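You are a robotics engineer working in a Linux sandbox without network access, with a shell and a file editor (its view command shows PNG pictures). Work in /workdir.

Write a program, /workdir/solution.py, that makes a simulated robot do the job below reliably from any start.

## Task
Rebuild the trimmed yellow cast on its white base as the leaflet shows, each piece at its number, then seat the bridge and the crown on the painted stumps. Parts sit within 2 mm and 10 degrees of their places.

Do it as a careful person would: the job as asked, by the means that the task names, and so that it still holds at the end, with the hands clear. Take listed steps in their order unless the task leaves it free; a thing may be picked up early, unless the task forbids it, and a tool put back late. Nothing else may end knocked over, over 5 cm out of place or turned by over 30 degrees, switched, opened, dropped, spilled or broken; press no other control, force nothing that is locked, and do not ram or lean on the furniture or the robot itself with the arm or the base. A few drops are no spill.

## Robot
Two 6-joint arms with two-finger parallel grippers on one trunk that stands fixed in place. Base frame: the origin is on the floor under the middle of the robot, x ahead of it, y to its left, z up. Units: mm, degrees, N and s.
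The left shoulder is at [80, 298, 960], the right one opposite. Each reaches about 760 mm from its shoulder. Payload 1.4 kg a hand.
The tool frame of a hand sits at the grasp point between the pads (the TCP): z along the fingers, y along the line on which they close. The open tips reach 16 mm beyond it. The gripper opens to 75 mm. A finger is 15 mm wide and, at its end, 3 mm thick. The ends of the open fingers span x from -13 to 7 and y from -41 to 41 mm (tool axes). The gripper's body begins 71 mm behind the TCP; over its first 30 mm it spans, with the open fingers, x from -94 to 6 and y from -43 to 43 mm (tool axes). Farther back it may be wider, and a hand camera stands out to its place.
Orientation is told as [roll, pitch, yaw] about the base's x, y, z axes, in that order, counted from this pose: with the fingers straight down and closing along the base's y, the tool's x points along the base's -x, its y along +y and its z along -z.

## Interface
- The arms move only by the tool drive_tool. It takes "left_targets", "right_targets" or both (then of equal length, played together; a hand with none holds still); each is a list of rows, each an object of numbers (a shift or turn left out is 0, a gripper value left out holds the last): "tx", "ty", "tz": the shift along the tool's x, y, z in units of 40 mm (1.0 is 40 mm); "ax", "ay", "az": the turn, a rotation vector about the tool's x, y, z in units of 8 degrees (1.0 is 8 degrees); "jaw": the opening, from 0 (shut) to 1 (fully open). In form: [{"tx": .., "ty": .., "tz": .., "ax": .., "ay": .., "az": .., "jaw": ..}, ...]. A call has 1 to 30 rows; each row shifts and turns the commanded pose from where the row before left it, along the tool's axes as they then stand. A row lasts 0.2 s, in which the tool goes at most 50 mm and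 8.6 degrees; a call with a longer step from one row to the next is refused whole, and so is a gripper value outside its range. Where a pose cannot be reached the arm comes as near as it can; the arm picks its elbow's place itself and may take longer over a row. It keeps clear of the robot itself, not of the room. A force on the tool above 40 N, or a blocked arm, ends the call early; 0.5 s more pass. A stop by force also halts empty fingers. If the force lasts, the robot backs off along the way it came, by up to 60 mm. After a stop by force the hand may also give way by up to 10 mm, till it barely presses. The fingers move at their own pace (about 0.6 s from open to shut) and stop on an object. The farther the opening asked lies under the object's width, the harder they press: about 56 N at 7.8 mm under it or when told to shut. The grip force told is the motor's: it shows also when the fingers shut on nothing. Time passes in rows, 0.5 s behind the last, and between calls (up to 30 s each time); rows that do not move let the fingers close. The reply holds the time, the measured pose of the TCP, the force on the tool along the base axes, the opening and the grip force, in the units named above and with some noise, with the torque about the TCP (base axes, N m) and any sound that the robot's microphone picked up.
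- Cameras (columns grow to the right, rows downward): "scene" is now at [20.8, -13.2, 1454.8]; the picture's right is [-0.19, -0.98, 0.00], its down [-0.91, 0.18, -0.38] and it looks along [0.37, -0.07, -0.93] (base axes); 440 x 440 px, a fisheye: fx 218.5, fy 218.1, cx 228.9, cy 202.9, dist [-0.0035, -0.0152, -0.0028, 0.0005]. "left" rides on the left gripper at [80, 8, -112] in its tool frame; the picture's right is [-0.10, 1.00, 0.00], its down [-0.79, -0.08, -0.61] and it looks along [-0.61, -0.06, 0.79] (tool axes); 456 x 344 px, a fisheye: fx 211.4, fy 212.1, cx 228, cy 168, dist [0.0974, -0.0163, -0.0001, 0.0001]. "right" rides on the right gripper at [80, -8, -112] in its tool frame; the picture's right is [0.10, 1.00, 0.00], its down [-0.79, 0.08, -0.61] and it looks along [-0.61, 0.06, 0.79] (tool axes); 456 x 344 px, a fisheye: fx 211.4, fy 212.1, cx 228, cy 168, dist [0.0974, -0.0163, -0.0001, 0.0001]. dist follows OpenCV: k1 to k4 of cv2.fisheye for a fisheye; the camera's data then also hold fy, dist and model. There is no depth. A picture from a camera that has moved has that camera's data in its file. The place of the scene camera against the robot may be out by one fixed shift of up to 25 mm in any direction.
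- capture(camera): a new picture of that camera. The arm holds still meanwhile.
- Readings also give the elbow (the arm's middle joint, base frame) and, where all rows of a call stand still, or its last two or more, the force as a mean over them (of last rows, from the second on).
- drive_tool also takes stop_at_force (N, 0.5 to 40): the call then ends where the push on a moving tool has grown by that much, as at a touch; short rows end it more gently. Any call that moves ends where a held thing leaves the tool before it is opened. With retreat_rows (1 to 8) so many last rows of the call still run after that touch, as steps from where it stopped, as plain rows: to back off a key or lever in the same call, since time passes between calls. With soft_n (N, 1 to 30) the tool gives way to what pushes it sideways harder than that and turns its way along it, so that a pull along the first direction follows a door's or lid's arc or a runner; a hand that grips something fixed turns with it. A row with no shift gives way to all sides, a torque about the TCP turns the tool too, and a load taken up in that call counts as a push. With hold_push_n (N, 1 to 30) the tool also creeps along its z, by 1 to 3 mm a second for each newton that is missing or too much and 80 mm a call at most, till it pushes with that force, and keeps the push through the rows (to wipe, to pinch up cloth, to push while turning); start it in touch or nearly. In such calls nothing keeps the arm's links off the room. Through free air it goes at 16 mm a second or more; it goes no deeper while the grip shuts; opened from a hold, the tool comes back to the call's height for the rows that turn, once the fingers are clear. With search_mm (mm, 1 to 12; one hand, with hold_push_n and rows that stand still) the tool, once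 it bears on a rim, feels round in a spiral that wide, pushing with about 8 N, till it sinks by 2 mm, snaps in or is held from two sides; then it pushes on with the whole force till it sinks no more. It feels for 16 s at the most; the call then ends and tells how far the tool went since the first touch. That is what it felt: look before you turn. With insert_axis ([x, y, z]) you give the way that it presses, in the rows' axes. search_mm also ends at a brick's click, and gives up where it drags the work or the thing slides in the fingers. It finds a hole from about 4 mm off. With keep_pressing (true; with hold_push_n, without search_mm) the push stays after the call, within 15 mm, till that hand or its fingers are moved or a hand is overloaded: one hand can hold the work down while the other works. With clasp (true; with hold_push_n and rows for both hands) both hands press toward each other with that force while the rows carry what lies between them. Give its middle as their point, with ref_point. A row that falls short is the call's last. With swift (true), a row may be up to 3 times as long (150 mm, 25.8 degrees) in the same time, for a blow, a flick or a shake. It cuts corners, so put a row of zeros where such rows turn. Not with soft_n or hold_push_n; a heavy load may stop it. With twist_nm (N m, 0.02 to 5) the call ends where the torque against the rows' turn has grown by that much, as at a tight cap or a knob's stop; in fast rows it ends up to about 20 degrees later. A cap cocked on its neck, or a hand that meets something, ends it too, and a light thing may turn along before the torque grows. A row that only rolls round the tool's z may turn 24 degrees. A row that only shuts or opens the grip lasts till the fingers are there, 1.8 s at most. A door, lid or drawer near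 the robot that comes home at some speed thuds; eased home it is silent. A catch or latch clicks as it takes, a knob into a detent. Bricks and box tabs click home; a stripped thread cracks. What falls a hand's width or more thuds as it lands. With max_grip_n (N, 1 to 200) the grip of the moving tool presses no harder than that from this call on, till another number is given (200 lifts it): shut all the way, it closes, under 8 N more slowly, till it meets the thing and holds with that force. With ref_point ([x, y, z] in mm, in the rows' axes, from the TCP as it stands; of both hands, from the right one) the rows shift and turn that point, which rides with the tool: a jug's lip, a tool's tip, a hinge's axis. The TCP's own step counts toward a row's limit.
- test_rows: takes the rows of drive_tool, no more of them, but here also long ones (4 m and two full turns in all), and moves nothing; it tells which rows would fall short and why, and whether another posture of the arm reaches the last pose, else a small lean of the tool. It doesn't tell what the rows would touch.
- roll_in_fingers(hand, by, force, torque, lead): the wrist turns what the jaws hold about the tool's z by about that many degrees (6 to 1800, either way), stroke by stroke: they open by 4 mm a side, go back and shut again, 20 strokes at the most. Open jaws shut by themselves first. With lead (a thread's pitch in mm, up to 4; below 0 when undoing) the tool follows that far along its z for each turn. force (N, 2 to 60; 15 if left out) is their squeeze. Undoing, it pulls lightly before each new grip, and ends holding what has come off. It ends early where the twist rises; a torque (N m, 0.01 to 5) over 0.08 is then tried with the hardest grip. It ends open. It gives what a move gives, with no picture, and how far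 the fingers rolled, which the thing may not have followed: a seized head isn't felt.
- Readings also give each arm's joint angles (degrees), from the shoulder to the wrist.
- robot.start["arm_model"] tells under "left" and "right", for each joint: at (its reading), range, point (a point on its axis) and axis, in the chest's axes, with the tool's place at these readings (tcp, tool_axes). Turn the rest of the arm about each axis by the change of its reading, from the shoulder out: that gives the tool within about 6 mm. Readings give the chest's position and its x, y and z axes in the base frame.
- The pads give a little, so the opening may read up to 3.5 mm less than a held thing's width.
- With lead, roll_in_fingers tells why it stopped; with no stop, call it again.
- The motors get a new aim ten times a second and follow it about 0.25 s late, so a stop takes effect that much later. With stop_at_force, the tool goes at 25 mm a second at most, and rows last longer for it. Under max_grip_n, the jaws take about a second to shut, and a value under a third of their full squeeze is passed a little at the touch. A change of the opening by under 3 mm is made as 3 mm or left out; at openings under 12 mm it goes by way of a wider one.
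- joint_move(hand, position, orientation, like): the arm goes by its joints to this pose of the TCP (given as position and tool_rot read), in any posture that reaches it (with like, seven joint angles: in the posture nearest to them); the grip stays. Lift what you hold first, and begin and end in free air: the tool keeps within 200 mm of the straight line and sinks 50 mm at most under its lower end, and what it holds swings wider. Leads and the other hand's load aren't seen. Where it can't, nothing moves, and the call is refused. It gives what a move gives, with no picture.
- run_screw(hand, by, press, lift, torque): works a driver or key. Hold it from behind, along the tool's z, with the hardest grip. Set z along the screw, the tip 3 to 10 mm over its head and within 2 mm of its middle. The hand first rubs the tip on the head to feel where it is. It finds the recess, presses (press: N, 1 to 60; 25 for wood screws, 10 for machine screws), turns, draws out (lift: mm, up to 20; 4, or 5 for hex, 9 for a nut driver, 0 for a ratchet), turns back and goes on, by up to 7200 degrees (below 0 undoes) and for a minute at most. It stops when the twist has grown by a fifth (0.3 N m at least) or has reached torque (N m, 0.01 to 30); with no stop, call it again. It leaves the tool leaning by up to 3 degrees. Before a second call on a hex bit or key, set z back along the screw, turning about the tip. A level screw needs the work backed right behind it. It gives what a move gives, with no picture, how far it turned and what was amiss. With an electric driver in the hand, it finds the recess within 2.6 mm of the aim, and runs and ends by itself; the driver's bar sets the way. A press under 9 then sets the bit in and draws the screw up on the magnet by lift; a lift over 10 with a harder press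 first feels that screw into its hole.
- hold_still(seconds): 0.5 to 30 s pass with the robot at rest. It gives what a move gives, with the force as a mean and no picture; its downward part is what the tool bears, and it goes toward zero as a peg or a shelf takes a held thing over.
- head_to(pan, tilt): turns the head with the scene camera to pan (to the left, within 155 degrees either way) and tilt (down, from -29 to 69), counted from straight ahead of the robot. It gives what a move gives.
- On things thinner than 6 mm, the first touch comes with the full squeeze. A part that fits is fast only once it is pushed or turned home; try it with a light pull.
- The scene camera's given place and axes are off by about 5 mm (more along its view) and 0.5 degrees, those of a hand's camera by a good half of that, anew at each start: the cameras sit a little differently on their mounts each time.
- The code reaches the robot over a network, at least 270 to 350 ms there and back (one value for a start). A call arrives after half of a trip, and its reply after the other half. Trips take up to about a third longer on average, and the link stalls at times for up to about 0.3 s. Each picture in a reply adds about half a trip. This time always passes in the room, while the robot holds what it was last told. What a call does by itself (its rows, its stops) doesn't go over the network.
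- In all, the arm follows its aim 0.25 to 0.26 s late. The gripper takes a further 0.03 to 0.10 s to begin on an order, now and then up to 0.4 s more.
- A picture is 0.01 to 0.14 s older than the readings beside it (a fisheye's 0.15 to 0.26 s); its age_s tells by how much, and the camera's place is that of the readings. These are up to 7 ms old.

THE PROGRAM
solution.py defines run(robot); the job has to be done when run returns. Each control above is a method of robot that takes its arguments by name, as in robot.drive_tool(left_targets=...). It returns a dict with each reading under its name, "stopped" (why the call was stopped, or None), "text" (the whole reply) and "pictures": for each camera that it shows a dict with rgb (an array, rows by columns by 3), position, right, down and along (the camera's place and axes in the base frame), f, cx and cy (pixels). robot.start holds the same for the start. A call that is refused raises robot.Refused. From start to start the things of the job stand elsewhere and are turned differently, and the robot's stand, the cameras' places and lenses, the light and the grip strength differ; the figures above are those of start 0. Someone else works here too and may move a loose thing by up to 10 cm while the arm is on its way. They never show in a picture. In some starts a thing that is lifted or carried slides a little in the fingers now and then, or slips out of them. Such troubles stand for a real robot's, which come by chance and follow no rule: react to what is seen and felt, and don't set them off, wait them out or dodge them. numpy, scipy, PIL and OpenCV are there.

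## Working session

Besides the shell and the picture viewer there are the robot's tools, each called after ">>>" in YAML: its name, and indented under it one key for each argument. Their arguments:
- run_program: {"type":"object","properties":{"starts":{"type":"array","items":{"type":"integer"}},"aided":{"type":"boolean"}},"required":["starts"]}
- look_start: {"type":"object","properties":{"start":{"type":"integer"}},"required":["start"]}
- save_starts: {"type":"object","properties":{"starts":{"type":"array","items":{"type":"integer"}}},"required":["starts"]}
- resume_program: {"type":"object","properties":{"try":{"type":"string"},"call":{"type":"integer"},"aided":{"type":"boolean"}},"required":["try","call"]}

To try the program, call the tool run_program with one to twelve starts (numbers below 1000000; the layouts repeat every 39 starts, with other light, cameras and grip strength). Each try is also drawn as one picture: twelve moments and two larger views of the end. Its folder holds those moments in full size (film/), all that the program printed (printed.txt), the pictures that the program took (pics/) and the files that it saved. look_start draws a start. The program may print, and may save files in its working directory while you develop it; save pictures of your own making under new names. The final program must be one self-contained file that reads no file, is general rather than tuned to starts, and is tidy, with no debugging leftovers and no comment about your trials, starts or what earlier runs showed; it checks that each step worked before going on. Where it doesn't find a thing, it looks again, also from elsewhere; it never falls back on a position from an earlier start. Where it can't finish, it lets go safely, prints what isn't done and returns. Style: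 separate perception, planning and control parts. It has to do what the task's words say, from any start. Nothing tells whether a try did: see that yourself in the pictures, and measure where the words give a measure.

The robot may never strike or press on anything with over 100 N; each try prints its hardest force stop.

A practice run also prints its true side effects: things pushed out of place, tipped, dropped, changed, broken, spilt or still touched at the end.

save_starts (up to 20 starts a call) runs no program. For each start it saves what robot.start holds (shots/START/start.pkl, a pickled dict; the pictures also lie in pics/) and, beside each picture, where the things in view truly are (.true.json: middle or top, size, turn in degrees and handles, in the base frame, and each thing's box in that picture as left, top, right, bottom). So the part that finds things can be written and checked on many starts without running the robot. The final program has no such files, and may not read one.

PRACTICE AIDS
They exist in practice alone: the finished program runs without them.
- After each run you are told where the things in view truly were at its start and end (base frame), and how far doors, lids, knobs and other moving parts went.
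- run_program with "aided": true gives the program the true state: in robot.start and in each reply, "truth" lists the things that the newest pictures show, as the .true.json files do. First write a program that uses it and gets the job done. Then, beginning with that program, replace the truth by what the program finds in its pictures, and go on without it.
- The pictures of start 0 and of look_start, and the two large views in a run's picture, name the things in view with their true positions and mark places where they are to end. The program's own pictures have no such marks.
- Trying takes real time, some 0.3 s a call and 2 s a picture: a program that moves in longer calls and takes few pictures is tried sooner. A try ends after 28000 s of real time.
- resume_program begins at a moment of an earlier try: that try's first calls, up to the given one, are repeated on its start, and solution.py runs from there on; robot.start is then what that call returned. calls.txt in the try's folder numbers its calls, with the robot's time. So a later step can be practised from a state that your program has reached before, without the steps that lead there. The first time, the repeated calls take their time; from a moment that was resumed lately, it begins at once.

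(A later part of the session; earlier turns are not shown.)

```bash
cd /workdir && grep -n -A6 -B3 "^667\|667 in" runs/059_start91/say.txt | cut -c1-260 | head -30; echo; sed -n '862,872p' runs/059_start91/calls.txt | cut -c1-260; cat runs/059_start91/printed.txt | cut -c1-200 | head -30; cat dev/exp_run.py | head -120
```

```text
14-613 check [0.4 -0.5 -0.2 -0.4] 1.13
15-613 CK 8
16-633 pick crown left  tilt -23  off 2.8 tries 2 [-0.1 -1.5 0.5] w 10.3 9.4 9.0 F 21.0 sc 1.07 sank [-0.1 -0.1 3.6]
17:667 in  [-0.7 -3.6 4.3] [-0.5 -1.7 4.6] [-0.5 -0.4 5.1] [-0.1 2.7 5.2] [-1.8 -1.6 4.8] [-0.3 -0.2 4.3] [-0.9 2.1 5.] [-0.7 -1. 4.9] [-0.1 1.4 5.6] [-3.4 0.7 -1.4] P[-3. 0.4 -2.2] P[-3.4 0.1 -2.5] aim [-0.7 0.3 4.9] h -3.0 [-0.1 0.8 1.4]
18-670
19-678 review long  0.6 0.71
20-681 check [0.2 0.2 0.5 0.2] 1.51
21-683 review green -0.2 0.88
22-685 check [-0.2 0.2 0.3 -0.2] 0.86
23-687 check [-0.2 0.1 0.4 0.] 0.87

862 1985.4 s drive_tool
863 1985.7 s capture
864 1987.3 s drive_tool
865 1988.3 s drive_tool
866 1989.3 s joint_move
867 1990.4 s joint_move
868 1993.3 s drive_tool
869 1994.9 s drive_tool
870 1997.2 s drive_tool
871 2001.0 s drive_tool
872 2001.4 s capture
Trouble: the molar piece is not where it was
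Trouble: the left arm was stopped: stopped in row 1 (left hand): the force on the tool passed its limit at 40 N (the readings are from after the stop); the commanded pose is now the measured one
Trouble: the fingers do not hold the crown as meant
Trouble: the fingers do not hold the crown as meant
Trouble: the fingers do not hold the crown as meant
Trouble: the crown is not where it was
Trouble: the fingers do not hold the crown as meant
Trouble: the base is not where it was
Trouble: the left arm was stopped: stopped in row 9 (left hand): the held thing left the tool; the commanded pose is now the measured one
cture = arm.look()
  File "solution.py", line 2115, in look
    picture = Picture(self.robot.capture(camera=self.hand)["pictures"][self.hand], self.calibration.white)
                      ~~~~~~~~~~~~~~~~~~^^^^^^^^^^^^^^^^^^
  File "solution.py", line 3169, in call
    if self.n>self.cap: raise RuntimeError('call cap')
                        ^^^^^^^^^^^^^^^^^^^^^^^^^^^^^^
RuntimeError: call cap

def run(robot):
    robot=Proxy(robot); t0=time.process_time()
    try:
        if CK:
            w,=restore(); w.room.last_seen={k:v for k,v in w.room.last_seen.items() if np.ndim(v)==2}
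            w.cast_in_doubt=True
            for a in w.arms:
                was=a.motors; a._read(robot.start)
                if np.abs(was-a.motors).max()>3:
                    a.joints=None; a._read(robot.start); a.command=a.kinematics.forward(a.motors); a.reset_command(); a.jaw=a.opening/75
                    if np.abs(a.motors-w.PARKED).max()>10: w.active=a
        else:
            w=Job(robot); w.get_ready(); checkpoint('0',w)
            say([(p.name[:3],round(float(f.score),1),round(lean(f.pose)),'R'*int(f.racked)) for p,f in w.room.loose.items() if f.score<1.05 or lean(f.pose)>1], len(w.room.loose))
        w.assemble()
        w.leave(); print('DONE')
    except Exception: print(traceback.format_exc()[-400:])
    finally: save_log(); say('cpu',round(time.process_time()-t0),'t',robot.last.get('time'))
```

```bash
cd /workdir && cat dev/env.py | head -40; cat dev/harness.py | head -90
```

```text
import glob,pickle,json,sys,time
for _f in sorted(glob.glob('/workdir/src/*.py')): exec(compile(open(_f).read(),_f,'exec'))
np.set_printoptions(suppress=True,precision=2,linewidth=200)
def loadpic(f,white=(1,1,1)):
    d=json.load(open(f[:-4]+'.json')); d['rgb']=cv2.imread(f)[...,::-1]
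    return Picture(d,white)
def things(s):
    th={}
    for c in ['scene','left','right']:
        for t in json.load(open(f'/workdir/shots/{s}/pics/000_{c}.true.json'))['things']: th[t['name']]=t
    return th
def draw(view,bodies,size=360,half=None,rot=True,text='',ticks=True,centre=None):
    pic=view.picture
    uv=pic.pixels(apply(inverse(view.camera)@bodies[0][1],bodies[0][0].corners))
    c=(uv.min(0)+uv.max(0))/2 if centre is None else np.array(centre,float); half=half or max(14,np.ptp(uv,axis=0).max()*0.62); k=size/2/half; sg=-1 if rot else 1
    g=(np.arange(size)-size/2+.5)/k*sg
    im=pic.sample(np.stack(np.meshgrid(g+c[0],g+c[1]),-1),interpolation=cv2.INTER_CUBIC)
    im=np.clip(im*235/max(1,np.percentile(im,99.5)),0,255).astype(np.uint8)[...,::-1].copy()
    to=lambda p:tuple(np.int32(((p-c)*k*sg+size/2-.5)*16))
    for sh,T in bodies:
        e=Edges(view,sh,T,2)
        if not len(e.index): continue
        gap,sure,tot=e.misses(T,0.8)
        for p,n,gp,t,f in zip(e.pixels,e.normal,gap,tot,e.faint):
            col=(255,0,255) if t<0.2 else (255,200,0) if f else (0,0,255)
            cv2.circle(im,to(p),14,col,-1,cv2.LINE_AA,4)
            if t>0.2 and ticks: cv2.line(im,to(p),to(p+n*gp*3),(0,255,0),1,cv2.LINE_AA,4)
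    cv2.putText(im,text,(3,13),0,.42,(0,255,255),1,cv2.LINE_AA)
    return im
def sheet(ims,cols,out='/workdir/dev/a.png'):
    ims=list(ims)
    while len(ims)%cols: ims.append(np.zeros_like(ims[0]))
    cv2.imwrite(out,np.vstack([np.hstack(ims[i:i+cols]) for i in range(0,len(ims),cols)]))
sys.modules['<run_path>']=sys.modules['__main__']
def get_proxy(): return None
def loadck(f): return pickle.loads(pickle.load(open(f,'rb'))[1])
def loadlog(d):
    L=pickle.load(open(d+'/log.pkl','rb'))
    for e in L:
        if e.get('kind')=='pic':


import pickle, sys, types, base64, zlib, time, traceback
np.set_printoptions(suppress=True, precision=2, linewidth=200)
PROXY=None; LOG=[]
def get_proxy(): return PROXY
class Proxy:
    def __init__(self, robot):
        global PROXY
        self.r=robot; self.n=0; self.cap=1500; self.start=robot.start; self.Refused=robot.Refused; PROXY=self; self.last=robot.start
        m=types.ModuleType(__name__); m.__dict__.update(globals()); sys.modules[__name__]=m
    def __reduce__(self): return (get_proxy,())
    def __getattr__(self,name):
        if name.startswith('__'): raise AttributeError(name)
        def call(**k):
            if self.n>self.cap: raise RuntimeError('call cap')
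            self.n+=1; self.last=getattr(self.r,name)(**k); return self.last
        return call
def checkpoint(name,*state):
    pickle.dump((PROXY.n,pickle.dumps(state)),open('ck_%s.pkl'%name,'wb')); say('CK',name)
def restore():
    n,s=pickle.loads(zlib.decompress(base64.b64decode(CK))); PROXY.n=n; PROXY.cap=n+MORE; return pickle.loads(s)
def note(**k): LOG.append(dict(k,call=PROXY.n))
def save_log(): pickle.dump(LOG,open('log.pkl','wb'))
def snap(arm,**k):
    p=arm.look(); note(kind='pic',hand=arm.hand,camera=p.camera,joints=p.joints,tool=arm.tool,opening=arm.opening,**k); return p
def _by_name(name): return [p for p in PARTS if p.name==name][0]
Part.__reduce__=lambda self:(_by_name,(self.name,))

def fmt(c): return (np.asarray(c)*[1,1,1,57.3,57.3,57.3]).round(1)
def say(*a): open('say.txt','a').write(' '.join([str(PROXY.n)]+[re.sub(r' +',' ',str(x)).replace('[ ','[').replace(' ]',']') for x in a])+'\n')
import re
def shot(arm,view,what,parts,**k):
    p=view.picture; note(kind='shot',what=what,hand=arm.hand,rgb=cv2.imencode('.png',np.uint8(np.clip(p.rgb,0,255)))[1],camera=view.camera,opening=arm.opening,tool=arm.tool,joints=arm.joints,parts=parts,focal=p.focal,centre=p.centre,dist=p.distortion,truth=PROXY.last.get('truth'),**k)
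TROUBLES=[]
def budget():
    TROUBLES.append(1)
    if len(TROUBLES)>=LIMIT: raise RuntimeError('too many troubles')
LIMIT=18
MORE=900
```

```bash
cd /workdir && sed -n '18,80p' runs/059_start91/say.txt | cut -c1-170; cat runs/*/say.txt | grep " pick " | grep -v " R " | python -c "
import sys,re,collections
d=collections.defaultdict(list)
for l in sys.stdin:
    m=re.search(r'pick (\w+).* w ([\d.]+) ([\d.]+) ([\d.]+) F',l)
    if m: d[m[1]].append(round(float(m[2])-float(m[4]),1))
for k,v in d.items(): print(k,len(v),sorted(v)[:2],sorted(v)[-8:])
"
```

```text
670
678 review long  0.6 0.71
681 check [0.2 0.2 0.5 0.2] 1.51
683 review green -0.2 0.88
685 check [-0.2 0.2 0.3 -0.2] 0.86
687 check [-0.2 0.1 0.4 0.] 0.87
739 miss crown w 10.3 24.0 4.6 5.0
739
792 miss crown w 9.7 6.7 5.1 25.0
792
868 miss crown w 10.3 24.8 5.1 5.0
868
897
969 miss crown w 10.3 7.0 4.3 25.0
969
1025 pick crown left  tilt -23  off 1.2 tries 0 [0.8 1. -0.2] w 10.3 6.6 6.6 F 37.3 sc 0.92 sank [0. -0. 0.3]
1031
1034
1039 review long  0.8 0.75
1042 check [0.5 0.7 0.8 0.4] 1.51
1044 review green -0.2 0.88
1046 check [-0.2 0.3 0.1 -0.2] 0.87
1048 check [-0.2 0.5 0.1 -0.2] 0.87
1144 pick crown right  tilt -28  off 0.0 tries 2 [-1.6 -0.1 0.1] w 9.7 7.2 6.4 F 46.9 sc 1.13 sank [0.7 1.2 0.6]
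1154 put 27 [0. 0.5] 1 [12.9 2.2 32.9 -0.2 -0.3 -0.1] -0.5
1203 survey anew
1274 cpu 362 t 3795.0
long 29 [-0.9, -0.1] [1.0, 1.2, 1.2, 1.2, 1.3, 1.3, 1.7, 1.8]
green 31 [0.6, 0.6] [1.1, 1.1, 1.1, 1.1, 1.1, 1.1, 1.1, 1.1]
molar 72 [0.6, 0.6] [1.1, 1.1, 1.1, 1.1, 1.1, 1.1, 1.1, 1.1]
bridge 28 [0.2, 0.4] [0.8, 0.8, 0.8, 0.9, 0.9, 1.0, 1.0, 1.0]
crown 46 [0.1, 0.4] [1.5, 1.5, 1.5, 1.6, 1.6, 1.6, 3.3, 3.7]
short 20 [0.0, 0.0] [0.7, 0.7, 0.7, 0.7, 0.9, 0.9, 1.1, 1.2]
red 26 [0.7, 0.7] [1.0, 1.1, 1.1, 1.1, 1.1, 1.1, 1.2, 1.2]
gap 34 [0.4, 0.6] [1.1, 1.1, 1.1, 1.1, 1.1, 1.2, 1.5, 1.6]
blue 24 [0.4, 0.6] [1.0, 1.0, 1.0, 1.0, 1.1, 1.1, 1.1, 1.1]
```

```bash
cd /workdir && cat src/35_finding.py src/47_following.py src/50_room.py
```

```text
# ======================================================================================
# Perception: finding things without a close guess.
# ======================================================================================

def level_grid(middle, half, step, height):
    """Points on a level plane around a middle, indexed by x and y."""
    x, y = (np.arange(m - h, m + h + step / 2, step) for m, h in zip(middle[:2], np.broadcast_to(half, 2)))
    return np.dstack([*np.meshgrid(x, y, indexing="ij"), np.full((len(x), len(y)), float(height))])


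def find_white_disc(picture, middle, half):
    """The likeliest middle of the base: a white disc that has bench or wood around it."""
    step = 2.5
    grid = level_grid(middle, np.add(half, 70), step, BENCH + BASE_HEIGHT - 8)
    pixels = picture.project(grid)
    white, yellow, bench, wood = (picture.sample(pixels, picture.map_of(m)) for m in ("white", "yellow", "bench", "wood"))
    white *= np.clip((picture.sample(pixels).mean(2) - 40) / 25, 0, 1)
    radius = step * np.hypot(*np.mgrid[-28:29, -28:29])
    disc, rim = (mask.astype(np.float32) / mask.sum() for mask in (radius < 46, (radius > 53) & (radius < 68)))
    inside = white + 0.5 * yellow - bench - wood
    score = cv2.filter2D(inside, -1, disc) + cv2.filter2D(bench + wood - 0.5 * white, -1, rim)
    score = score[28:-28, 28:-28]
    best = np.unravel_index(score.argmax(), score.shape)
    return grid[28:-28, 28:-28][best] if score[best] > 0.45 else None


def track_base(view, guess, seated=(), reaches=(5, 3, 2, 2), spread=(10, 5)):
    """Fits the base, with the parts that are seated on it, in one view."""
    return fit_shape(cast_shape(tuple(seated)), guess, information(*spread), [view], reaches)


def follow_base(view, guess, seated, play):
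    """Fits the base near a guess that may be off by some play, from several starts if the first is in doubt."""
    fits = []
    for x, y in np.vstack([(0, 0), ring(play, 6)]):
        fits.append(track_base(view, shift(x, y, 0) @ guess, seated, (6, 4, 2, 2), (3, 0.8)))
        if fits[-1].support > 0.88 or not play:
            break
    return max(fits, key=lambda fit: fit.support)


def shows_base(fit, seated):
    """Whether a fit is beyond doubt. The small edges of the seated parts show less well than those of the bare base."""
    return fit.support > 0.75 - 0.025 * len(seated) and fit.evidence > 40


def find_base(view, middle, half, seated=()):
    """Seeks the white disc, then in it the block's outline and its dark sockets and numbers."""
    centre = find_white_disc(view.picture, middle, half)
    if centre is None:
        return None
    step, top = 1.25, BENCH + BASE_HEIGHT
    grid = level_grid(centre, 90, step, top)
    grey = np.log(view.picture.sample(view.picture.project(grid)).min(2) + 5)
    white = view.picture.sample(view.picture.project(grid), view.picture.map_of("white"))
    square = np.ones((9, 9), np.uint8)
    spots = np.minimum(cv2.morphologyEx(grey, cv2.MORPH_BLACKHAT, square), 0.6) * cv2.morphologyEx(white, cv2.MORPH_CLOSE, square)
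    steps = np.minimum(np.hypot(*np.gradient(grey)), 0.12) * cv2.dilate(white, square[:3, :3]) / 0.2
    spots, steps = (cv2.GaussianBlur(m, (0, 0), 1.3) - cv2.GaussianBlur(m, (0, 0), 5) for m in (spots, steps))
    dark = np.array([socket[:2] for socket, piece in zip(SOCKETS, PIECES) if piece not in seated] + BASE_DIGITS)
    outline = BASE.points[(BASE.part == 0) & (BASE.points[:, 2] > -0.01), :2][::4]
    margin, rated = 42, []
    size = len(grid) - 2 * margin
    for angle, scale in itertools.product(range(0, 360, 5), (0.88, 0.94, 1.0, 1.06, 1.12)):
        score = 0
        for image, points in ((spots, dark), (steps, outline)):
            cells = np.round(points @ turn("z", angle)[:2, :2].T * scale / step).astype(int) + margin
            score = score + sum(image[i:i + size, j:j + size] for i, j in cells) / len(cells)
        i, j = np.unravel_index(score.argmax(), score.shape)
        eye = view.camera[:3, 3]
        rated.append((score[i, j], shift(*(eye + (grid[i + margin, j + margin] - eye) / scale)) @ turn("z", angle)))
    rated.sort(key=lambda item: -item[0])
    fits = [track_base(view, guess, seated, (7, 5, 3, 2, 2)) for _, guess in rated[:8]]
    best = max(fits, key=lambda fit: fit.support)
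    return best if shows_base(best, seated) else None


def find_leaflet(pictures, middle, half, angles):
    """The pose at which the leaflet's outline is brightest inside against its outside."""
    across, up = np.linspace(-0.45, 0.45, 6) * LEAFLET_WIDTH, np.linspace(0.1, 0.9, 4) * LEAFLET_LENGTH
    rim = np.array([(x, 0, z) for x in across for z in (0, LEAFLET_LENGTH)]
                   + [(side * LEAFLET_WIDTH / 2, 0, z) for z in up for side in (-1, 1)])
    outward = np.array([(0, 0, side) for _ in across for side in (-1, 1)] + [(side, 0, 0) for _ in up for side in (-1, 1)])
    papers = [np.log(cv2.morphologyEx(p.rgb.min(2), cv2.MORPH_CLOSE, np.ones((3, 3))) + 30) for p in pictures]
    for step, band in ((12, 14), (4, 6), (1.5, 3)):
        places, best = level_grid(middle, half, step, BENCH).reshape(-1, 3), (-np.inf,)
        for angle in np.arange(angles[0], angles[1] + 0.1, step / 3):
            probes = [places[:, None] + apply(turn("z", angle) @ LEAFLET_FACE, rim + k * band * outward) for k in (-1, 1)]
            score = 0
            for picture, paper in zip(pictures, papers):
                inner, outer = (picture.project(points) for points in probes)
                contrast = np.clip(picture.sample(inner, paper) - picture.sample(outer, paper), -0.1, 0.3)
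                score = score + (contrast * picture.covers(inner) * picture.covers(outer)).mean(1)
            best = max(best, (score.max(), angle, tuple(places[score.argmax()])))
        score, angle, middle = best
        half, angles = 1.5 * step, (angle - step / 2, angle + step / 2)
    return shift(*middle) @ turn("z", angle) if score > 0.07 else None


# ======================================================================================
# Perception: following a part into the fingers and onto its seat.
# ======================================================================================

def in_frame(view, frame, more=()):
    """A view in another frame, with more bodies that may hide things."""
    bodies = [(shape, inverse(frame) @ pose) for shape, pose in list(view.others) + list(more)]
    return replace(view, camera=inverse(frame) @ view.camera, others=bodies)


def track_held(view, part, held, down):
    """Fits a held part in a view in the tool's frame. Returns the fit, its score, and whether the part has slid.

    One view hardly tells how far off a part is, or how it is pitched. So only a shift across the
    line of sight shows a slide, which is taken to go mostly downward. Porcelain looks like the
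    base behind it, so its slide has to show in its edges too, and cannot go upward.
    """
    steady = fit_shape(part.shape, held, information((0.4, 0.4, 0.4), (1.0, 0.6, 2.0)), [view], (3, 2))
    options = [(agreement(part, steady, [view]), 0.0, steady)]
    across, down = unit(np.cross((0, 1, 0), apply(held, part.middle) - view.camera[:3, 3])), unit(down * [1, 0, 1])
    spread = np.diag([1.0, 0.3, 1.0]) + 9 * np.outer(down, down)
    prior = information(1.0, (1.0, 0.6, 2.0))
    prior[:3, :3] = np.linalg.inv(spread)
    for slide, angle in itertools.product((0, -3, 3, -6, 6), (0,) if steady.support > 0.35 or part is CROWN else (0, -14, 14, -28, 28)):
        turned = shift(*PAD_MIDDLE) @ turn("y", angle) @ shift(*-PAD_MIDDLE) @ held
        guess = shift(*slide * spread @ across / (across @ spread @ across)) @ turned
        fit = fit_shape(part.shape, guess, prior, [view], (4, 3, 2), turned)
        moved = change_between(held, fit.pose)[:3]
        seen = abs(moved @ across)
        score = agreement(part, fit, [view]) if seen > 1.2 or angle else 0.0
        if score > 0.8 and (part in PIECES or (fit.support > max(0.78, steady.support + 0.2) and moved @ down > 0)):
            options.append((score, 0.1 + 0.01 * seen + 0.25 * bool(angle), fit))
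    score, doubt, fit = max(options, key=lambda option: option[0] - option[1])
    note(kind='held',steady=(steady.support,options[0][0],change_between(held,steady.pose)),free=[(s,d,f.support,change_between(held,f.pose)) for s,d,f in options[1:]]) #DEV
    return fit, score, doubt > 0


def fit_seated(views, base, part, seated):
    """Fits a part where it should sit. Returns its pose in the frame of its seat, and how well that agrees."""
    others, local = [other for other in seated if other is not part], []
    for view in views:
        fit = follow_base(in_frame(view, np.eye(4), [(part.shape, base @ part.seat)]), base, others, 3.5)
        local.append(in_frame(view, fit.pose @ part.seat, [(cast_shape(tuple(others)), fit.pose)]))
        local[-1].steadiness = information(0.04, 0.1)
    fits = []
    for height in np.linspace(0, part.entry, 4):
        across, askew = 0.02 + 0.05 * height, 0.3 + 0.2 * height
        prior = information((across, across, 2.0), (askew, 2.0 if part is BRIDGE else askew, askew))
        fits.append(fit_shape(part.shape, shift(0, 0, height), prior, local, (4, 3, 2)))
    scores = [agreement(part, fit, local) - 0.004 * fit.pose[2, 3] for fit in fits]
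    return fits[np.argmax(scores)].pose, max(scores)


def strays(view, base, seated):
    """The points over the base where a view shows yellow that does not belong there, the largest first."""
    points = apply(base, level_grid((0, 0), 50, 1, 5))
    pixels = view.picture.project(points)
    known = view.meets([(cast_shape(tuple(seated)), base)] + view.others, pixels.reshape(-1, 2))[1].reshape(pixels.shape[:2])
    bare = cv2.erode(np.uint8(np.isin(known, ("white", "hidden")) & view.picture.covers(pixels)), disc(2)) > 0
    crowd, spots = ndimage.uniform_filter(np.float32(bare & (view.picture.sample(pixels, view.picture.map_of("yellow")) > 0.4)), 9), []
    while crowd.max() > 0.35 and len(spots) < 3:
        spots.append(points[np.unravel_index(crowd.argmax(), crowd.shape)])
        crowd[np.linalg.norm(points - spots[-1], axis=2) < 16] = 0
    return spots


def sits_right(offset, score, height=1.1, angle=7.0, least=0.85):
    """Whether a fit on its seat shows a part there, no higher or more askew than that."""
    return score > least and offset[2, 3] < height and separation(np.eye(4), offset)[1] < angle


def plainly_right(part, offset, score):
    """Whether one view is proof enough; in it, a neighbour may pass for a piece that is missing."""
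    return sits_right(offset, score, least=1.12 if part in PIECES else 0.85)


# ======================================================================================
# Planning: what stands in the way.
# ======================================================================================

def box_surface(low, high, spacing):
    """Points all over the faces of a box."""
    axes = [np.linspace(a, b, max(2, int(np.ceil((b - a) / spacing)) + 1)) for a, b in zip(low, high)]
    points = np.array(list(itertools.product(*axes)))
    return points[(np.isclose(points, low) | np.isclose(points, high)).any(1)]


HAND_BODY = np.vstack([box_surface((-94, -45, -88), (6, 45, -71), 18), box_surface((-94, -60, -130), (6, 60, -101), 30),
                       box_surface((-84, -40, -270), (-4, 40, -160), 45),
                       box_surface((62, -24, -132), (100, 24, -94), 16), box_surface((20, -12, -150), (50, 12, -125), 30)])
HAND_CORNERS = HAND_BODY[ConvexHull(HAND_BODY).vertices]


def finger_points(opening):
    """Points on the fingers, close together near the tips."""
    z = np.array([16, 13, 10, 6, 1, -5, -12, -21, -32, -45, -58.0])
    cuts = np.array(FINGER_CUTS)[::-1]
    back, inner, outer = (np.interp(z, cuts[:, 0], cuts[:, k]) for k in (1, 2, 3))
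    x = np.linspace(back, FINGER_FRONT + 0.5, 6)
    return np.vstack([np.stack(np.broadcast_arrays(x, side * (opening / 2 + y), z), -1).reshape(-1, 3)
                      for side in (-1, 1) for y in (inner, outer)])


def carried(poses, points):
    """Points of the tool at each of a stack of tool poses."""
    return points @ np.swapaxes(poses[..., :3, :3], -1, -2) + poses[..., None, :3, 3]


class Room:
    """The bench, the leaflet with the wall behind it, the base, the parts, the other clutter and the robot's trunk."""

    def __init__(self):
        self.leaflet, self.leaflet_doubt = None, 40.0
        self.base = None
        self.loose, self.last_seen = {}, {}
        self.seated = []
        self.survey = Survey()
        self.heights = self.wide_heights = np.full(GRID.shape[:2], CLUTTER)
        self.open_bench = np.zeros(GRID.shape[:2], bool)

    def lose(self, part, pose):
        """Notes that a part is no longer known to lie anywhere, and the pose that it last had."""
        self.loose.pop(part, None)
        self.last_seen[part] = pose

    def map_heights(self, unknown=()):
        """Takes over the survey's heights, less the known parts; the unknown spots count as tall."""
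        heights, racks = self.survey.heights(), self.survey.racks()
        self.open_bench = self.survey.bench()
        for find in self.loose.values():
            outline = cv2.convexHull(np.c_[cell_of(apply(find.pose, find.part.hull))][:, ::-1].astype(np.int32))
            under = cv2.dilate(cv2.fillConvexPoly(np.zeros(heights.shape, np.uint8), outline, 1), disc(2)) > 0
            self.survey.cleared[under] = np.where(racks[under] | find.racked, RACK_TOP, 0)
        heights = np.minimum(heights, self.survey.cleared)
        self.open_bench |= self.survey.cleared == 0
        for spot in unknown:
            under = np.linalg.norm(GRID[..., :2] - spot[:2], axis=2) < 20
            heights[under] = np.maximum(heights[under], 36)
            self.open_bench &= ~under
        heights[self.from_rim(GRID) < 4] = 0
        heights[self.from_leaflet(GRID + [0, 0, 10]) + self.leaflet_doubt < 3] = 0
        heights = ndimage.grey_opening(np.float32(heights), 2)
        self.heights, self.wide_heights = cv2.dilate(heights, disc(1)), cv2.dilate(heights, disc(5))

    def bodies(self, ignore=None):
        """The shapes and poses of the parts, but for one."""
        return ([(find.part.shape, find.pose) for find in self.loose.values() if find.part is not ignore]
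                + [(part.shape, self.base @ part.seat) for part in self.seated if part is not ignore])

    def from_leaflet(self, points):
        x, y, z = np.moveaxis(apply(inverse(self.leaflet), points), -1, 0)
        slope = np.radians(LEAFLET_LEAN)
        face = (z - 7.5) * np.sin(slope) - y * np.cos(slope)
        board = np.maximum.reduce([np.abs(x) - LEAFLET_WIDTH / 2, face, -y - 3, z - 7.5 - LEAFLET_LENGTH * np.cos(slope)])
        return np.minimum(board, LEAFLET_DEPTH - 20 - y) - self.leaflet_doubt

    def from_rim(self, points):
        """How far points are outside the base, as seen from above."""
        return np.linalg.norm(points[..., :2] - self.base[:2, 3], axis=-1) - 51

    def from_base(self, points):
        """The base's table overhangs its foot."""
        outside, z = self.from_rim(points), points[..., 2] - self.base[2, 3]
        return np.maximum(z, np.minimum(outside + 7, np.maximum(outside, -20 - z)))

    @staticmethod
    def from_trunk(points):
        return np.maximum(points[..., 0] - 165, points[..., 2] - 920)

    def distances(self, points, ignore=None, wide=False):
        """About how far each point is from everything but the ignored part."""
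        heights = self.wide_heights if wide else self.heights
        distance = np.minimum.reduce([points[..., 2] - BENCH - heights[cell_of(points)],
                                      self.from_leaflet(points), self.from_base(points), self.from_trunk(points)])
        low = points[..., 2] < BENCH + BASE_HEIGHT + 45
        points, nearest = points[low], distance[low]
        for shape, pose in self.bodies(ignore):
            near = ((points - pose[:3, 3]) ** 2).sum(-1) < 48 ** 2
            if near.any():
                nearest[near] = np.minimum(nearest[near], shape.distance(apply(inverse(pose), points[near])))
        distance[low] = nearest
        return distance

    def hidden(self, point, eyes, ignore=None, near=16):
        """How deep things may reach into the lines of sight from some eyes to a point, but for those near it."""
        points = point + np.multiply.outer(np.arange(near, 100, 6.0), unit(eyes - point))
        return np.clip(-self.distances(points, ignore).min(0), 0, 15)

    def clearance(self, poses, opening, ignore=None, load=None):
        """For tool poses: the room left to the hand's body, and to its fingers and their load."""
        fingers = finger_points(opening) if load is None else np.vstack([finger_points(opening), load])
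        return [self.distances(carried(poses, points), ignore, wide).min(-1) for points, wide in ((HAND_BODY, True), (fingers, False))]
```

```bash
cd /workdir && cat src/45_survey.py
```

```text
# ======================================================================================
# Perception: the survey of the bench, and telling which part lies how.
# ======================================================================================

CELL = 3.0
GRID = level_grid((490, 0), (390, 540), CELL, BENCH)
CLUTTER = 58.0


def cell_of(points):
    index = np.round((points[..., :2] - GRID[0, 0, :2]) / CELL).astype(int)
    return np.clip(index[..., 0], 0, GRID.shape[0] - 1), np.clip(index[..., 1], 0, GRID.shape[1] - 1)


def disc(radius):
    size = 2 * int(round(radius)) + 1
    return cv2.getStructuringElement(cv2.MORPH_ELLIPSE, (size, size))


def white_gains(picture, base):
    """The gains that make the top of the base neutral."""
    points = apply(base, level_grid((0, 0), 28, 2, 0))
    colours = picture.sample(picture.project(points)).reshape(-1, 3)
    colours = colours[(colours.min(1) > 45) & (colours.max(1) < 250)]
    return np.median(colours / colours[:, 1:2], 0) / np.exp([0.01, 0, -0.02]) if len(colours) > 100 else np.ones(3)


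class Survey:
    """Gathers what pictures tell of each cell of the bench: how low it is free, and its colour."""

    LEVELS = np.array([0, 8, RACK_TOP, 24, 34, 46])
    RANGE = 340.0
    # Where parts are sought: their material, and the height of their middle on the bench or in a rack.
    LAYERS = (("yellow", 6.0), ("yellow", 17.0), ("porcelain", 4.5), ("porcelain", 26.0))

    def __init__(self):
        self.free = np.zeros((len(self.LEVELS),) + GRID.shape[:2], np.uint8)
        self.wood, self.seen = np.zeros((2,) + GRID.shape[:2], np.uint8)
        self.cleared = np.full(GRID.shape[:2], CLUTTER)
        self.ayes, self.noes = np.zeros((2, len(self.LAYERS)) + GRID.shape[:2], np.uint8)

    def add(self, picture):
        def at(height, mask):
            points = GRID + [0, 0, height]
            near = np.linalg.norm(points - picture.camera[:3, 3], axis=2) < self.RANGE
            pixels = picture.project(points[near])
            whole = np.round(pixels[picture.covers(pixels)]).astype(int)
            near[near] = picture.covers(pixels)
            values = np.zeros(near.shape + mask.shape[2:], np.uint8)
            values[near] = mask[whole[:, 1], whole[:, 0]]
            return values

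        masks = {name: np.uint8(picture.map_of(name) > 0.45) for name in ("bench", "wood", "yellow", "porcelain")}
        green = picture.rgb[..., 1]
        masks["bench"] &= green > max(50, 0.55 * np.percentile(np.r_[0, green[masks["bench"] > 0]], 80))
        bench, ground = cv2.erode(masks["bench"], disc(1)), cv2.erode(masks["bench"] | masks["wood"], disc(1))
        self.free += np.maximum.accumulate([at(level, ground if level >= RACK_TOP else bench) for level in self.LEVELS])
        self.wood += at(RACK_TOP, masks["wood"])
        self.seen += at(0, np.uint8(green > 30))
        masks["porcelain"] &= picture.rgb.min(2) > 40
        for layer, (material, height) in enumerate(self.LAYERS):
            mask = ndimage.grey_opening(masks[material], 2)
            votes = at(height, np.dstack([cv2.dilate(mask, disc(1)), ground & (1 - cv2.dilate(mask, disc(3)))]))
            self.ayes[layer] += votes[..., 0]
            self.noes[layer] += votes[..., 1]

    def forget(self, middle, radius):
        """Drops what was seen of parts near a point."""
        near = np.linalg.norm(GRID[..., :2] - middle[:2], axis=2) < radius
        self.ayes[:, near] = self.noes[:, near] = 0

    def bench(self):
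        """The cells where the bench is bare."""
        bare = cv2.morphologyEx(np.uint8(self.free[0] >= np.maximum(2, 0.3 * self.seen)), cv2.MORPH_OPEN, disc(1))
        labels, count = ndimage.label(bare)
        return (np.bincount(labels.ravel()) > 150)[labels] & (bare > 0)

    def racks(self):
        """The cells of the wooden racks, with what stands on them."""
        wood = cv2.morphologyEx(np.uint8((self.wood >= 2) & (self.free[0] <= self.wood // 3)), cv2.MORPH_OPEN, disc(2))
        labels, count = ndimage.label(cv2.morphologyEx(wood, cv2.MORPH_CLOSE, disc(7)) & np.uint8(self.free[0] <= 2 + self.wood // 3))
        return ndimage.binary_fill_holes((np.bincount(labels.ravel()) > 150)[labels] & (labels > 0))

    def extent(self):
        """The cells within the outline of the bench, as far as it was seen."""
        cells = np.zeros(GRID.shape[:2], np.uint8)
        if self.bench().any():
            cv2.fillConvexPoly(cells, cv2.convexHull(np.argwhere(self.bench())[:, ::-1].astype(np.int32)), 1)
        return cv2.dilate(cells, disc(1)) > 0

    def heights(self):
        """An upper bound of how high things stand in each cell; nothing stands beside the bench."""
        heights = np.r_[self.LEVELS, CLUTTER][(self.free < 2).sum(0)]
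        heights[self.racks()] = RACK_TOP
        return np.where(cv2.erode(np.uint8(self.extent()), disc(4)) | ~self.bench().any(), heights, 0)

    def spots(self, material):
        """The places that show a material from several sides, the clearest first."""
        layers = [k for k, layer in enumerate(self.LAYERS) if layer[0] == material]
        ayes, noes = self.ayes[layers].astype(np.float32), self.noes[layers].astype(np.float32)
        scores = ndimage.gaussian_filter((ayes - noes) / (ayes + noes + 1.5), (0, 0.8, 0.8)) * self.extent()
        if material == "porcelain":
            around = np.float32(disc(8)) - np.pad(disc(5), 3)
            scores[0] *= cv2.filter2D(np.float32(self.bench() | self.racks()), -1, around / around.sum()) > 0.7
            scores[1] *= cv2.erode(np.uint8(self.racks()), disc(2))
        score, spots = scores.max(0), []
        while score.max() > 0.25 and len(spots) < 20:
            cell = np.unravel_index(score.argmax(), score.shape)
            spots.append(GRID[cell] + [0, 0, self.LAYERS[layers[scores[(slice(None), *cell)].argmax()]][1]])
            score[np.linalg.norm(GRID - GRID[cell], axis=2) < 16] = 0
        return spots

    def rack_heading(self, point):
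        """The heading of the rack under a point, whose y runs along it toward that point, or None."""
        labels = ndimage.label(self.racks())[0]
        cells = GRID[(labels == labels[cell_of(point)]) & (labels > 0)]
        if len(cells) * CELL ** 2 < 0.4 * np.prod(RACK_SIZE):
            return None
        middle, size, angle = cv2.minAreaRect(np.float32(cells[:, :2]))
        angle += 90 * (size[0] > size[1])
        return angle + 180 * (turn("z", angle)[:2, 1] @ (point[:2] - middle) < 0)


# The surfaces that cannot be told from a part's material by their colour.
ALIKE = {"yellow": ("yellow", "red", "green", "blue"), "porcelain": ("porcelain", "white", "hidden", "black")}


def paler_than_wood(picture):
    """How far each pixel is less warm than the wood around it, which some lights leave nearly as pale as porcelain."""
    rgb = np.maximum(cv2.GaussianBlur(picture.rgb, (0, 0), 0.6), 0) + 4
    warmth = np.log(rgb[..., 0] / rgb[..., 2])
    woody = np.float32((warmth > 0.2) & (warmth < 0.6) & (rgb[..., 0] > rgb[..., 1]) & (rgb[..., 1] > 25))
    wood = (cv2.blur(woody * warmth, (41, 41)) + 0.036) / (cv2.blur(woody, (41, 41)) + 0.08)
    return np.clip(1.1 + 5 * wood - 10 * warmth, 0, 1)


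def colour_map(picture, material):
    """How far each pixel looks like a part of that material, its painted stump included."""
    if material == "porcelain":
        return cv2.morphologyEx(picture.map_of(material) * paler_than_wood(picture), cv2.MORPH_OPEN, disc(1))
    likest = np.max([picture.map_of(colour) for colour in ALIKE[material]], 0)
    background = np.maximum(picture.map_of("bench"), picture.map_of("wood"))
    return np.maximum(likest, cv2.morphologyEx(likest, cv2.MORPH_CLOSE, disc(2)) * np.clip(1.5 - 2 * background, 0, 1))


class Patch:
    """What a view shows of a material around a point, squared to the line of sight, to match outlines with."""

    STEP, HALF = 0.7, 36

    def __init__(self, view, material, point, reach):
        self.eye, self.point, self.margin = view.camera[:3, 3], point, int(reach / self.STEP)
        self.distance, along = np.linalg.norm(point - self.eye), unit(point - self.eye)
        across = unit(np.cross(along, view.camera[:3, 1]))
        self.axes = np.array([across, np.cross(along, across), along])
        cells = np.arange(-self.HALF - self.margin, self.HALF + self.margin + 1) * self.STEP
        points = point + np.dstack(np.meshgrid(cells, cells)) @ self.axes[:2]
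        pixels = view.picture.pixels(apply(inverse(view.camera), points))
        depth, known, _ = (a.reshape(pixels.shape[:2]) for a in view.meets(view.others, pixels.reshape(-1, 2)))
        telling = view.picture.covers(pixels) & (depth > self.distance - 8) & ~np.isin(known, ALIKE[material])
        telling &= view.gloom(view.picture.sample(pixels)) < 0.5
        colour = cv2.dilate(view.picture.sample(pixels, colour_map(view.picture, material)), disc(1))
        self.gains = np.float32(np.clip(4 * (colour - 0.35), -1, 1) * telling)
        self.penalty = 0.15 * ((np.mgrid[-self.margin:self.margin + 1, -self.margin:self.margin + 1] * self.STEP) ** 2).sum(0)

    def match(self, lumps):
        """The area (square mm) that convex lumps explain where they fit best, and the shift to there."""
        middle, mask = middle_of(np.vstack(lumps)), np.zeros((2 * self.HALF + 1,) * 2, np.uint8)
        aside = (self.point - middle) @ self.axes[:2].T @ self.axes[:2]
        for points in lumps:
            local = (points + aside - self.eye) @ self.axes.T
            cells = local[:, :2] / local[:, 2:] * self.distance / self.STEP + self.HALF
            cv2.fillConvexPoly(mask, cv2.convexHull(np.int32(16 * cells)), 1, shift=4)
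        scores = cv2.matchTemplate(self.gains, np.float32(mask), cv2.TM_CCORR) * self.STEP ** 2 - self.penalty
        row, column = np.unravel_index(scores.argmax(), scores.shape)
        move = (np.array([column, row]) - self.margin) * self.STEP @ self.axes[:2]
        return scores[row, column], aside + move * ((middle - self.eye) @ self.axes[2]) / self.distance


def number_contrast(view, pose, side):
    """How much darker than its face the number's place shows on the outer (-1) or inner (1) face, or None."""
    normal = side * pose[:3, 1]
    if normal @ unit(view.camera[:3, 3] - pose[:3, 3]) < 0.4:
        return None
    points = apply(inverse(view.camera) @ pose @ shift(0, 7 * side, 5) @ turn("x", 90), level_grid((0, 0), (1.8, 2.7), 0.3, 0))
    red = view.picture.sample(view.picture.pixels(points))[..., 0]
    return 1 - np.percentile(red, 12) / max(np.percentile(red, 88), 1)


def hollowness(view, part, pose, brightness):
    """How much darker than some brightness, and less green than a shaded wall, the hollows show that face the camera.

    A hollow that opens upward is lit, and no wall can be taken for it.
    """
    local = inverse(view.camera) @ pose
    if unit(local[:3, 3]) @ local[:3, 2] < 0.2:
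        return []
    points = [apply(local, (outline + outline.mean(0)) / 2) for outline, _, _ in part.shape.marks]
    red, green, _ = view.picture.sample(view.picture.pixels(np.array(points))).mean(1).T + 4
    return list(1 - red / (brightness + 4) + (0.24 if lean(pose) > 155 else 2.5 * np.clip(np.log(red / green), -0.2, 0.06)))


def groove_contrast(view, pose):
    """How much more a groove shows along the top of an upright crown than across it."""
    points = apply(inverse(view.camera) @ pose, level_grid((0, 0), 3.0, 0.5, 6.0))
    shades = np.log(view.picture.sample(view.picture.pixels(points))[..., 0] + 4)
    along, across = ((line[:-8] + line[8:]) / 2 - line[4:-4] for line in (shades[2:-2].mean(0), shades[:, 2:-2].mean(1)))
    return along.max() - across.max()


def agreement(part, fit, views):
    """How well a fitted part explains the views: by its edges, its area, its stump's colour, and its number or hollows."""
    overlaps, stump, signs = [], [], []
    for view, pose in zip(views, fit.poses):
        corners = view.picture.pixels(apply(inverse(view.camera) @ pose, part.hull))
        grid = np.moveaxis(np.mgrid[tuple(slice(int(low) - 8, int(high) + 9) for low, high in zip(corners.min(0), corners.max(0)))], 0, -1)
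        _, material, index = (a.reshape(grid.shape[:2]) for a in view.meets([(part.shape, pose)] + view.others, grid.reshape(-1, 2)))
        drawn = (index >= 0) & view.picture.covers(grid)
        near = (cv2.dilate(np.uint8(drawn), disc(8)) > 0) & (drawn | ~np.isin(material, ALIKE[part.material])) & view.picture.covers(grid)
        seen = near & (view.picture.sample(grid, colour_map(view.picture, part.material)) > 0.35)
        drawn &= seen | (view.gloom(view.picture.sample(grid)) < 0.5)
        overlaps.append((drawn & seen).sum() / ((drawn | seen).sum() + 1))
        for colour in ("red", "green", "blue"):
            painted = (seen if part in PIECES else drawn) & (view.picture.sample(grid, view.picture.map_of(colour)) > 0.4)
            due = drawn & (material == colour)
            stump.append([(painted & due).sum(), (painted | due).sum()])
        if part in PIECES:
            contrasts = [(side, number_contrast(view, pose, side)) for side in (-1, 1)]
            signs += [-side * np.clip(contrast - 0.2, -0.15, 0.15) for side, contrast in contrasts if contrast is not None]
        elif drawn.any() and not view.shaded:
            brightness = np.percentile(view.picture.sample(grid)[drawn, 0], 85)
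            signs += [np.clip(2 * (value - 0.5), -0.3, 0.3) for value in hollowness(view, part, pose, brightness)]
            if part is CROWN and lean(pose) < 15:
                top = max(hollowness(view, part, pose @ shift(0, 0, 7) @ turn("x", 180), brightness) + [0.45])
                signs.append(0.1 + np.clip(groove_contrast(view, pose), -0.08, 0.08) - min(1.5 * (top - 0.45), 0.3))
    matched, due = np.sum(stump + [[10, 10]], 0)
    return np.mean(overlaps) + 0.5 * fit.support + 0.3 * (matched / due - 1) + np.sum(signs) / max(1, len(signs))


SURE = 0.9


@dataclass
class Find:
    """A part as it was found, in a rack or not, with the height of the surface that bears it, if one does.

    It is sure if it agreed well with the views in which it was first found, and tied if its pose is reckoned from the base's.
    """
    part: Part
    pose: np.ndarray
    racked: bool = False
    floor: float = BENCH
    score: float = 0.0
    sure: bool = True
    tied: bool = False

    @property
    def middle(self):
        return apply(self.pose, self.part.middle)

    def lumps(self):
        """The convex lumps of it that can show."""
        return [apply(self.pose, points) for points in self.part.shape.parts if not self.racked or points[:, 2].min() > -1]

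    def seen_in(self, view):
        """That view, with the rack as one more body that hides things."""
        return replace(view, others=view.others + [(self.part.rack, self.pose)] * self.racked)

    def unseen_faces(self, sides):
        """The directions from which its number or its hollow shows, unless it was seen from such a side already."""
        faces = [self.pose[:3, 1], -self.pose[:3, 1]] if self.part in PIECES else [-self.pose[:3, 2]] * int(lean(self.pose) > 45)
        return [] if any(face @ side > 0.55 for face in faces for side in sides) else faces

    def turned_like(self, pose):
        """The find, or for a loose crown, which looks alike both ways round, the one of them that is nearer to a pose."""
        reverse = self.part is CROWN and not self.racked and pose is not None and np.sum(self.pose[:3, :2] * pose[:3, :2]) < 0
        return replace(self, pose=self.pose @ turn("z", 180 * reverse))

    def moved_to(self, pose, score=0.0):
        """The find at a fitted pose, put back on what bears it."""
        if self.racked or (self.floor is not None and lean(self.pose) < 1):
            pose = shift(*pose[:2, 3], self.pose[2, 3]) @ turn("z", heading(pose))
        elif self.floor is not None:
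            rest = max(self.part.rests, key=lambda rest: rest[2, :3] @ pose[2, :3])
            if self.part in PIECES and rest[2, :3] @ pose[2, :3] > np.cos(np.radians(10)):
                pose = turned_to(pose, turn("z", heading(pose @ inverse(rest))) @ rest, self.part.middle)
            pose = shift(0, 0, self.floor - apply(pose, self.part.hull)[:, 2].min()) @ pose
        return replace(self, pose=pose, score=score)

    def on_floor(self, floor, pose, eye):
        """The find on a floor of another height, in the line of sight in which an eye saw it at a pose."""
        sight = apply(pose, self.part.middle) - eye
        middle = eye + sight * (self.middle[2] + floor - self.floor - eye[2]) / sight[2]
        return replace(self, pose=shift(*middle - self.middle) @ self.pose, floor=floor)


def level_shift(views, point, moves, damping):
    """The level shift of a point that agrees best with those that the views show across their lines of sight."""
    sights = [unit(point - view.camera[:3, 3]) for view in views]
    rows = np.vstack([(np.eye(3) - np.outer(sight, sight))[:, :2] for sight in sights])
    return np.r_[np.linalg.solve(rows.T @ rows + damping * np.eye(2), rows.T @ np.concatenate(moves)), 0]


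def refit(guess, views, patches, across, up, tilt, yaw):
    """Fits a find anew, from where its outline matches the views' colours; it may be off by those spreads."""
    moves = np.array([patch.match(guess.lumps())[1] for patch in patches])
    step = level_shift(views, guess.middle, moves, (up ** 2 + 0.5) / across ** 2)
    start = guess.moved_to(shift(*step) @ guess.pose)
    sights = unit([start.middle - view.camera[:3, 3] for view in views])
    rest = moves - step - ((moves - step) * sights).sum(1, keepdims=True) * sights
    views = [start.seen_in(view) for view in views]
    prior = information((across, across, up), (tilt, tilt, yaw))
    fit = fit_shape(guess.part.shape, start.pose, prior, views, (4, 3, 2), guess.pose, rest)
    discord = np.mean([np.sum((pose - fit.pose)[:3, 3] ** 2) for pose in fit.poses])
    return guess.moved_to(fit.pose, agreement(guess.part, fit, views) - 0.003 * discord), fit


def identify(parts, views, point, racked, floor, yaws):
    """Which of the parts, all of one material, lies at a point and how: the likely finds, the best first."""
    patches = [Patch(view, parts[0].material, point, 13) for view in views]
    guesses = []
    for part in parts:
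        for rest in [shift(0, 0, part.racked - RACK_TOP - part.foot) @ part.upright] if racked else part.rests:
            finds = [Find(part, shift(*point[:2], floor) @ turn("z", yaw) @ rest, racked, floor) for yaw in yaws]
            area = np.array([sum(patch.match(find.lumps())[0] for patch in patches) for find in finds])
            best = (area >= np.maximum(np.roll(area, 1), np.roll(area, -1))) | (len(yaws) < 8)
            guesses += [(area[k], finds[k]) for k in np.flatnonzero(best & (area > 15 * len(views)))]
    guesses.sort(key=lambda item: -item[0])
    ranks = [sum(other.part is find.part for _, other in guesses[:k]) for k, (_, find) in enumerate(guesses)]
    guesses = [guesses[k] for k in np.argsort(np.arange(len(ranks)) + 3.0 * np.array(ranks))[:8 + 2 * len(parts)]]
    tilt, yaw = (2, 4) if parts[0] in PIECES else (8, 1)

    def fitted(guesses):
        return sorted((refit(guess, views, patches, 7, 1.0, tilt if lean(guess.pose) > 1 else 0.4, yaw if len(yaws) < 8 else 15)[0]
                       for guess in guesses), key=lambda find: -find.score)

    finds = fitted(guess for _, guess in guesses)
    if finds and finds[0].part is CROWN and finds[0].score > 0.45 and not racked:
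        # The crown's outline is much the same however it lies.
        return fitted(Find(CROWN, shift(*finds[0].middle[:2], floor) @ turn("z", yaw) @ rest, False, floor)
                      for rest in CROWN.rests for yaw in range(0, 180 if abs(rest[2, 2]) > 0.9 else 360, 30))
    return finds


def lies_otherwise(find, view):
    """Whether a view is explained much better by another way of lying than the find's."""
    rivals = identify([find.part], [view], find.middle, False, find.floor, range(0, 360, 15))
    return any(rival.score > find.score + 0.08 and abs(rival.pose[2, :3] @ find.pose[2, :3]) < 0.7 for rival in rivals)
```

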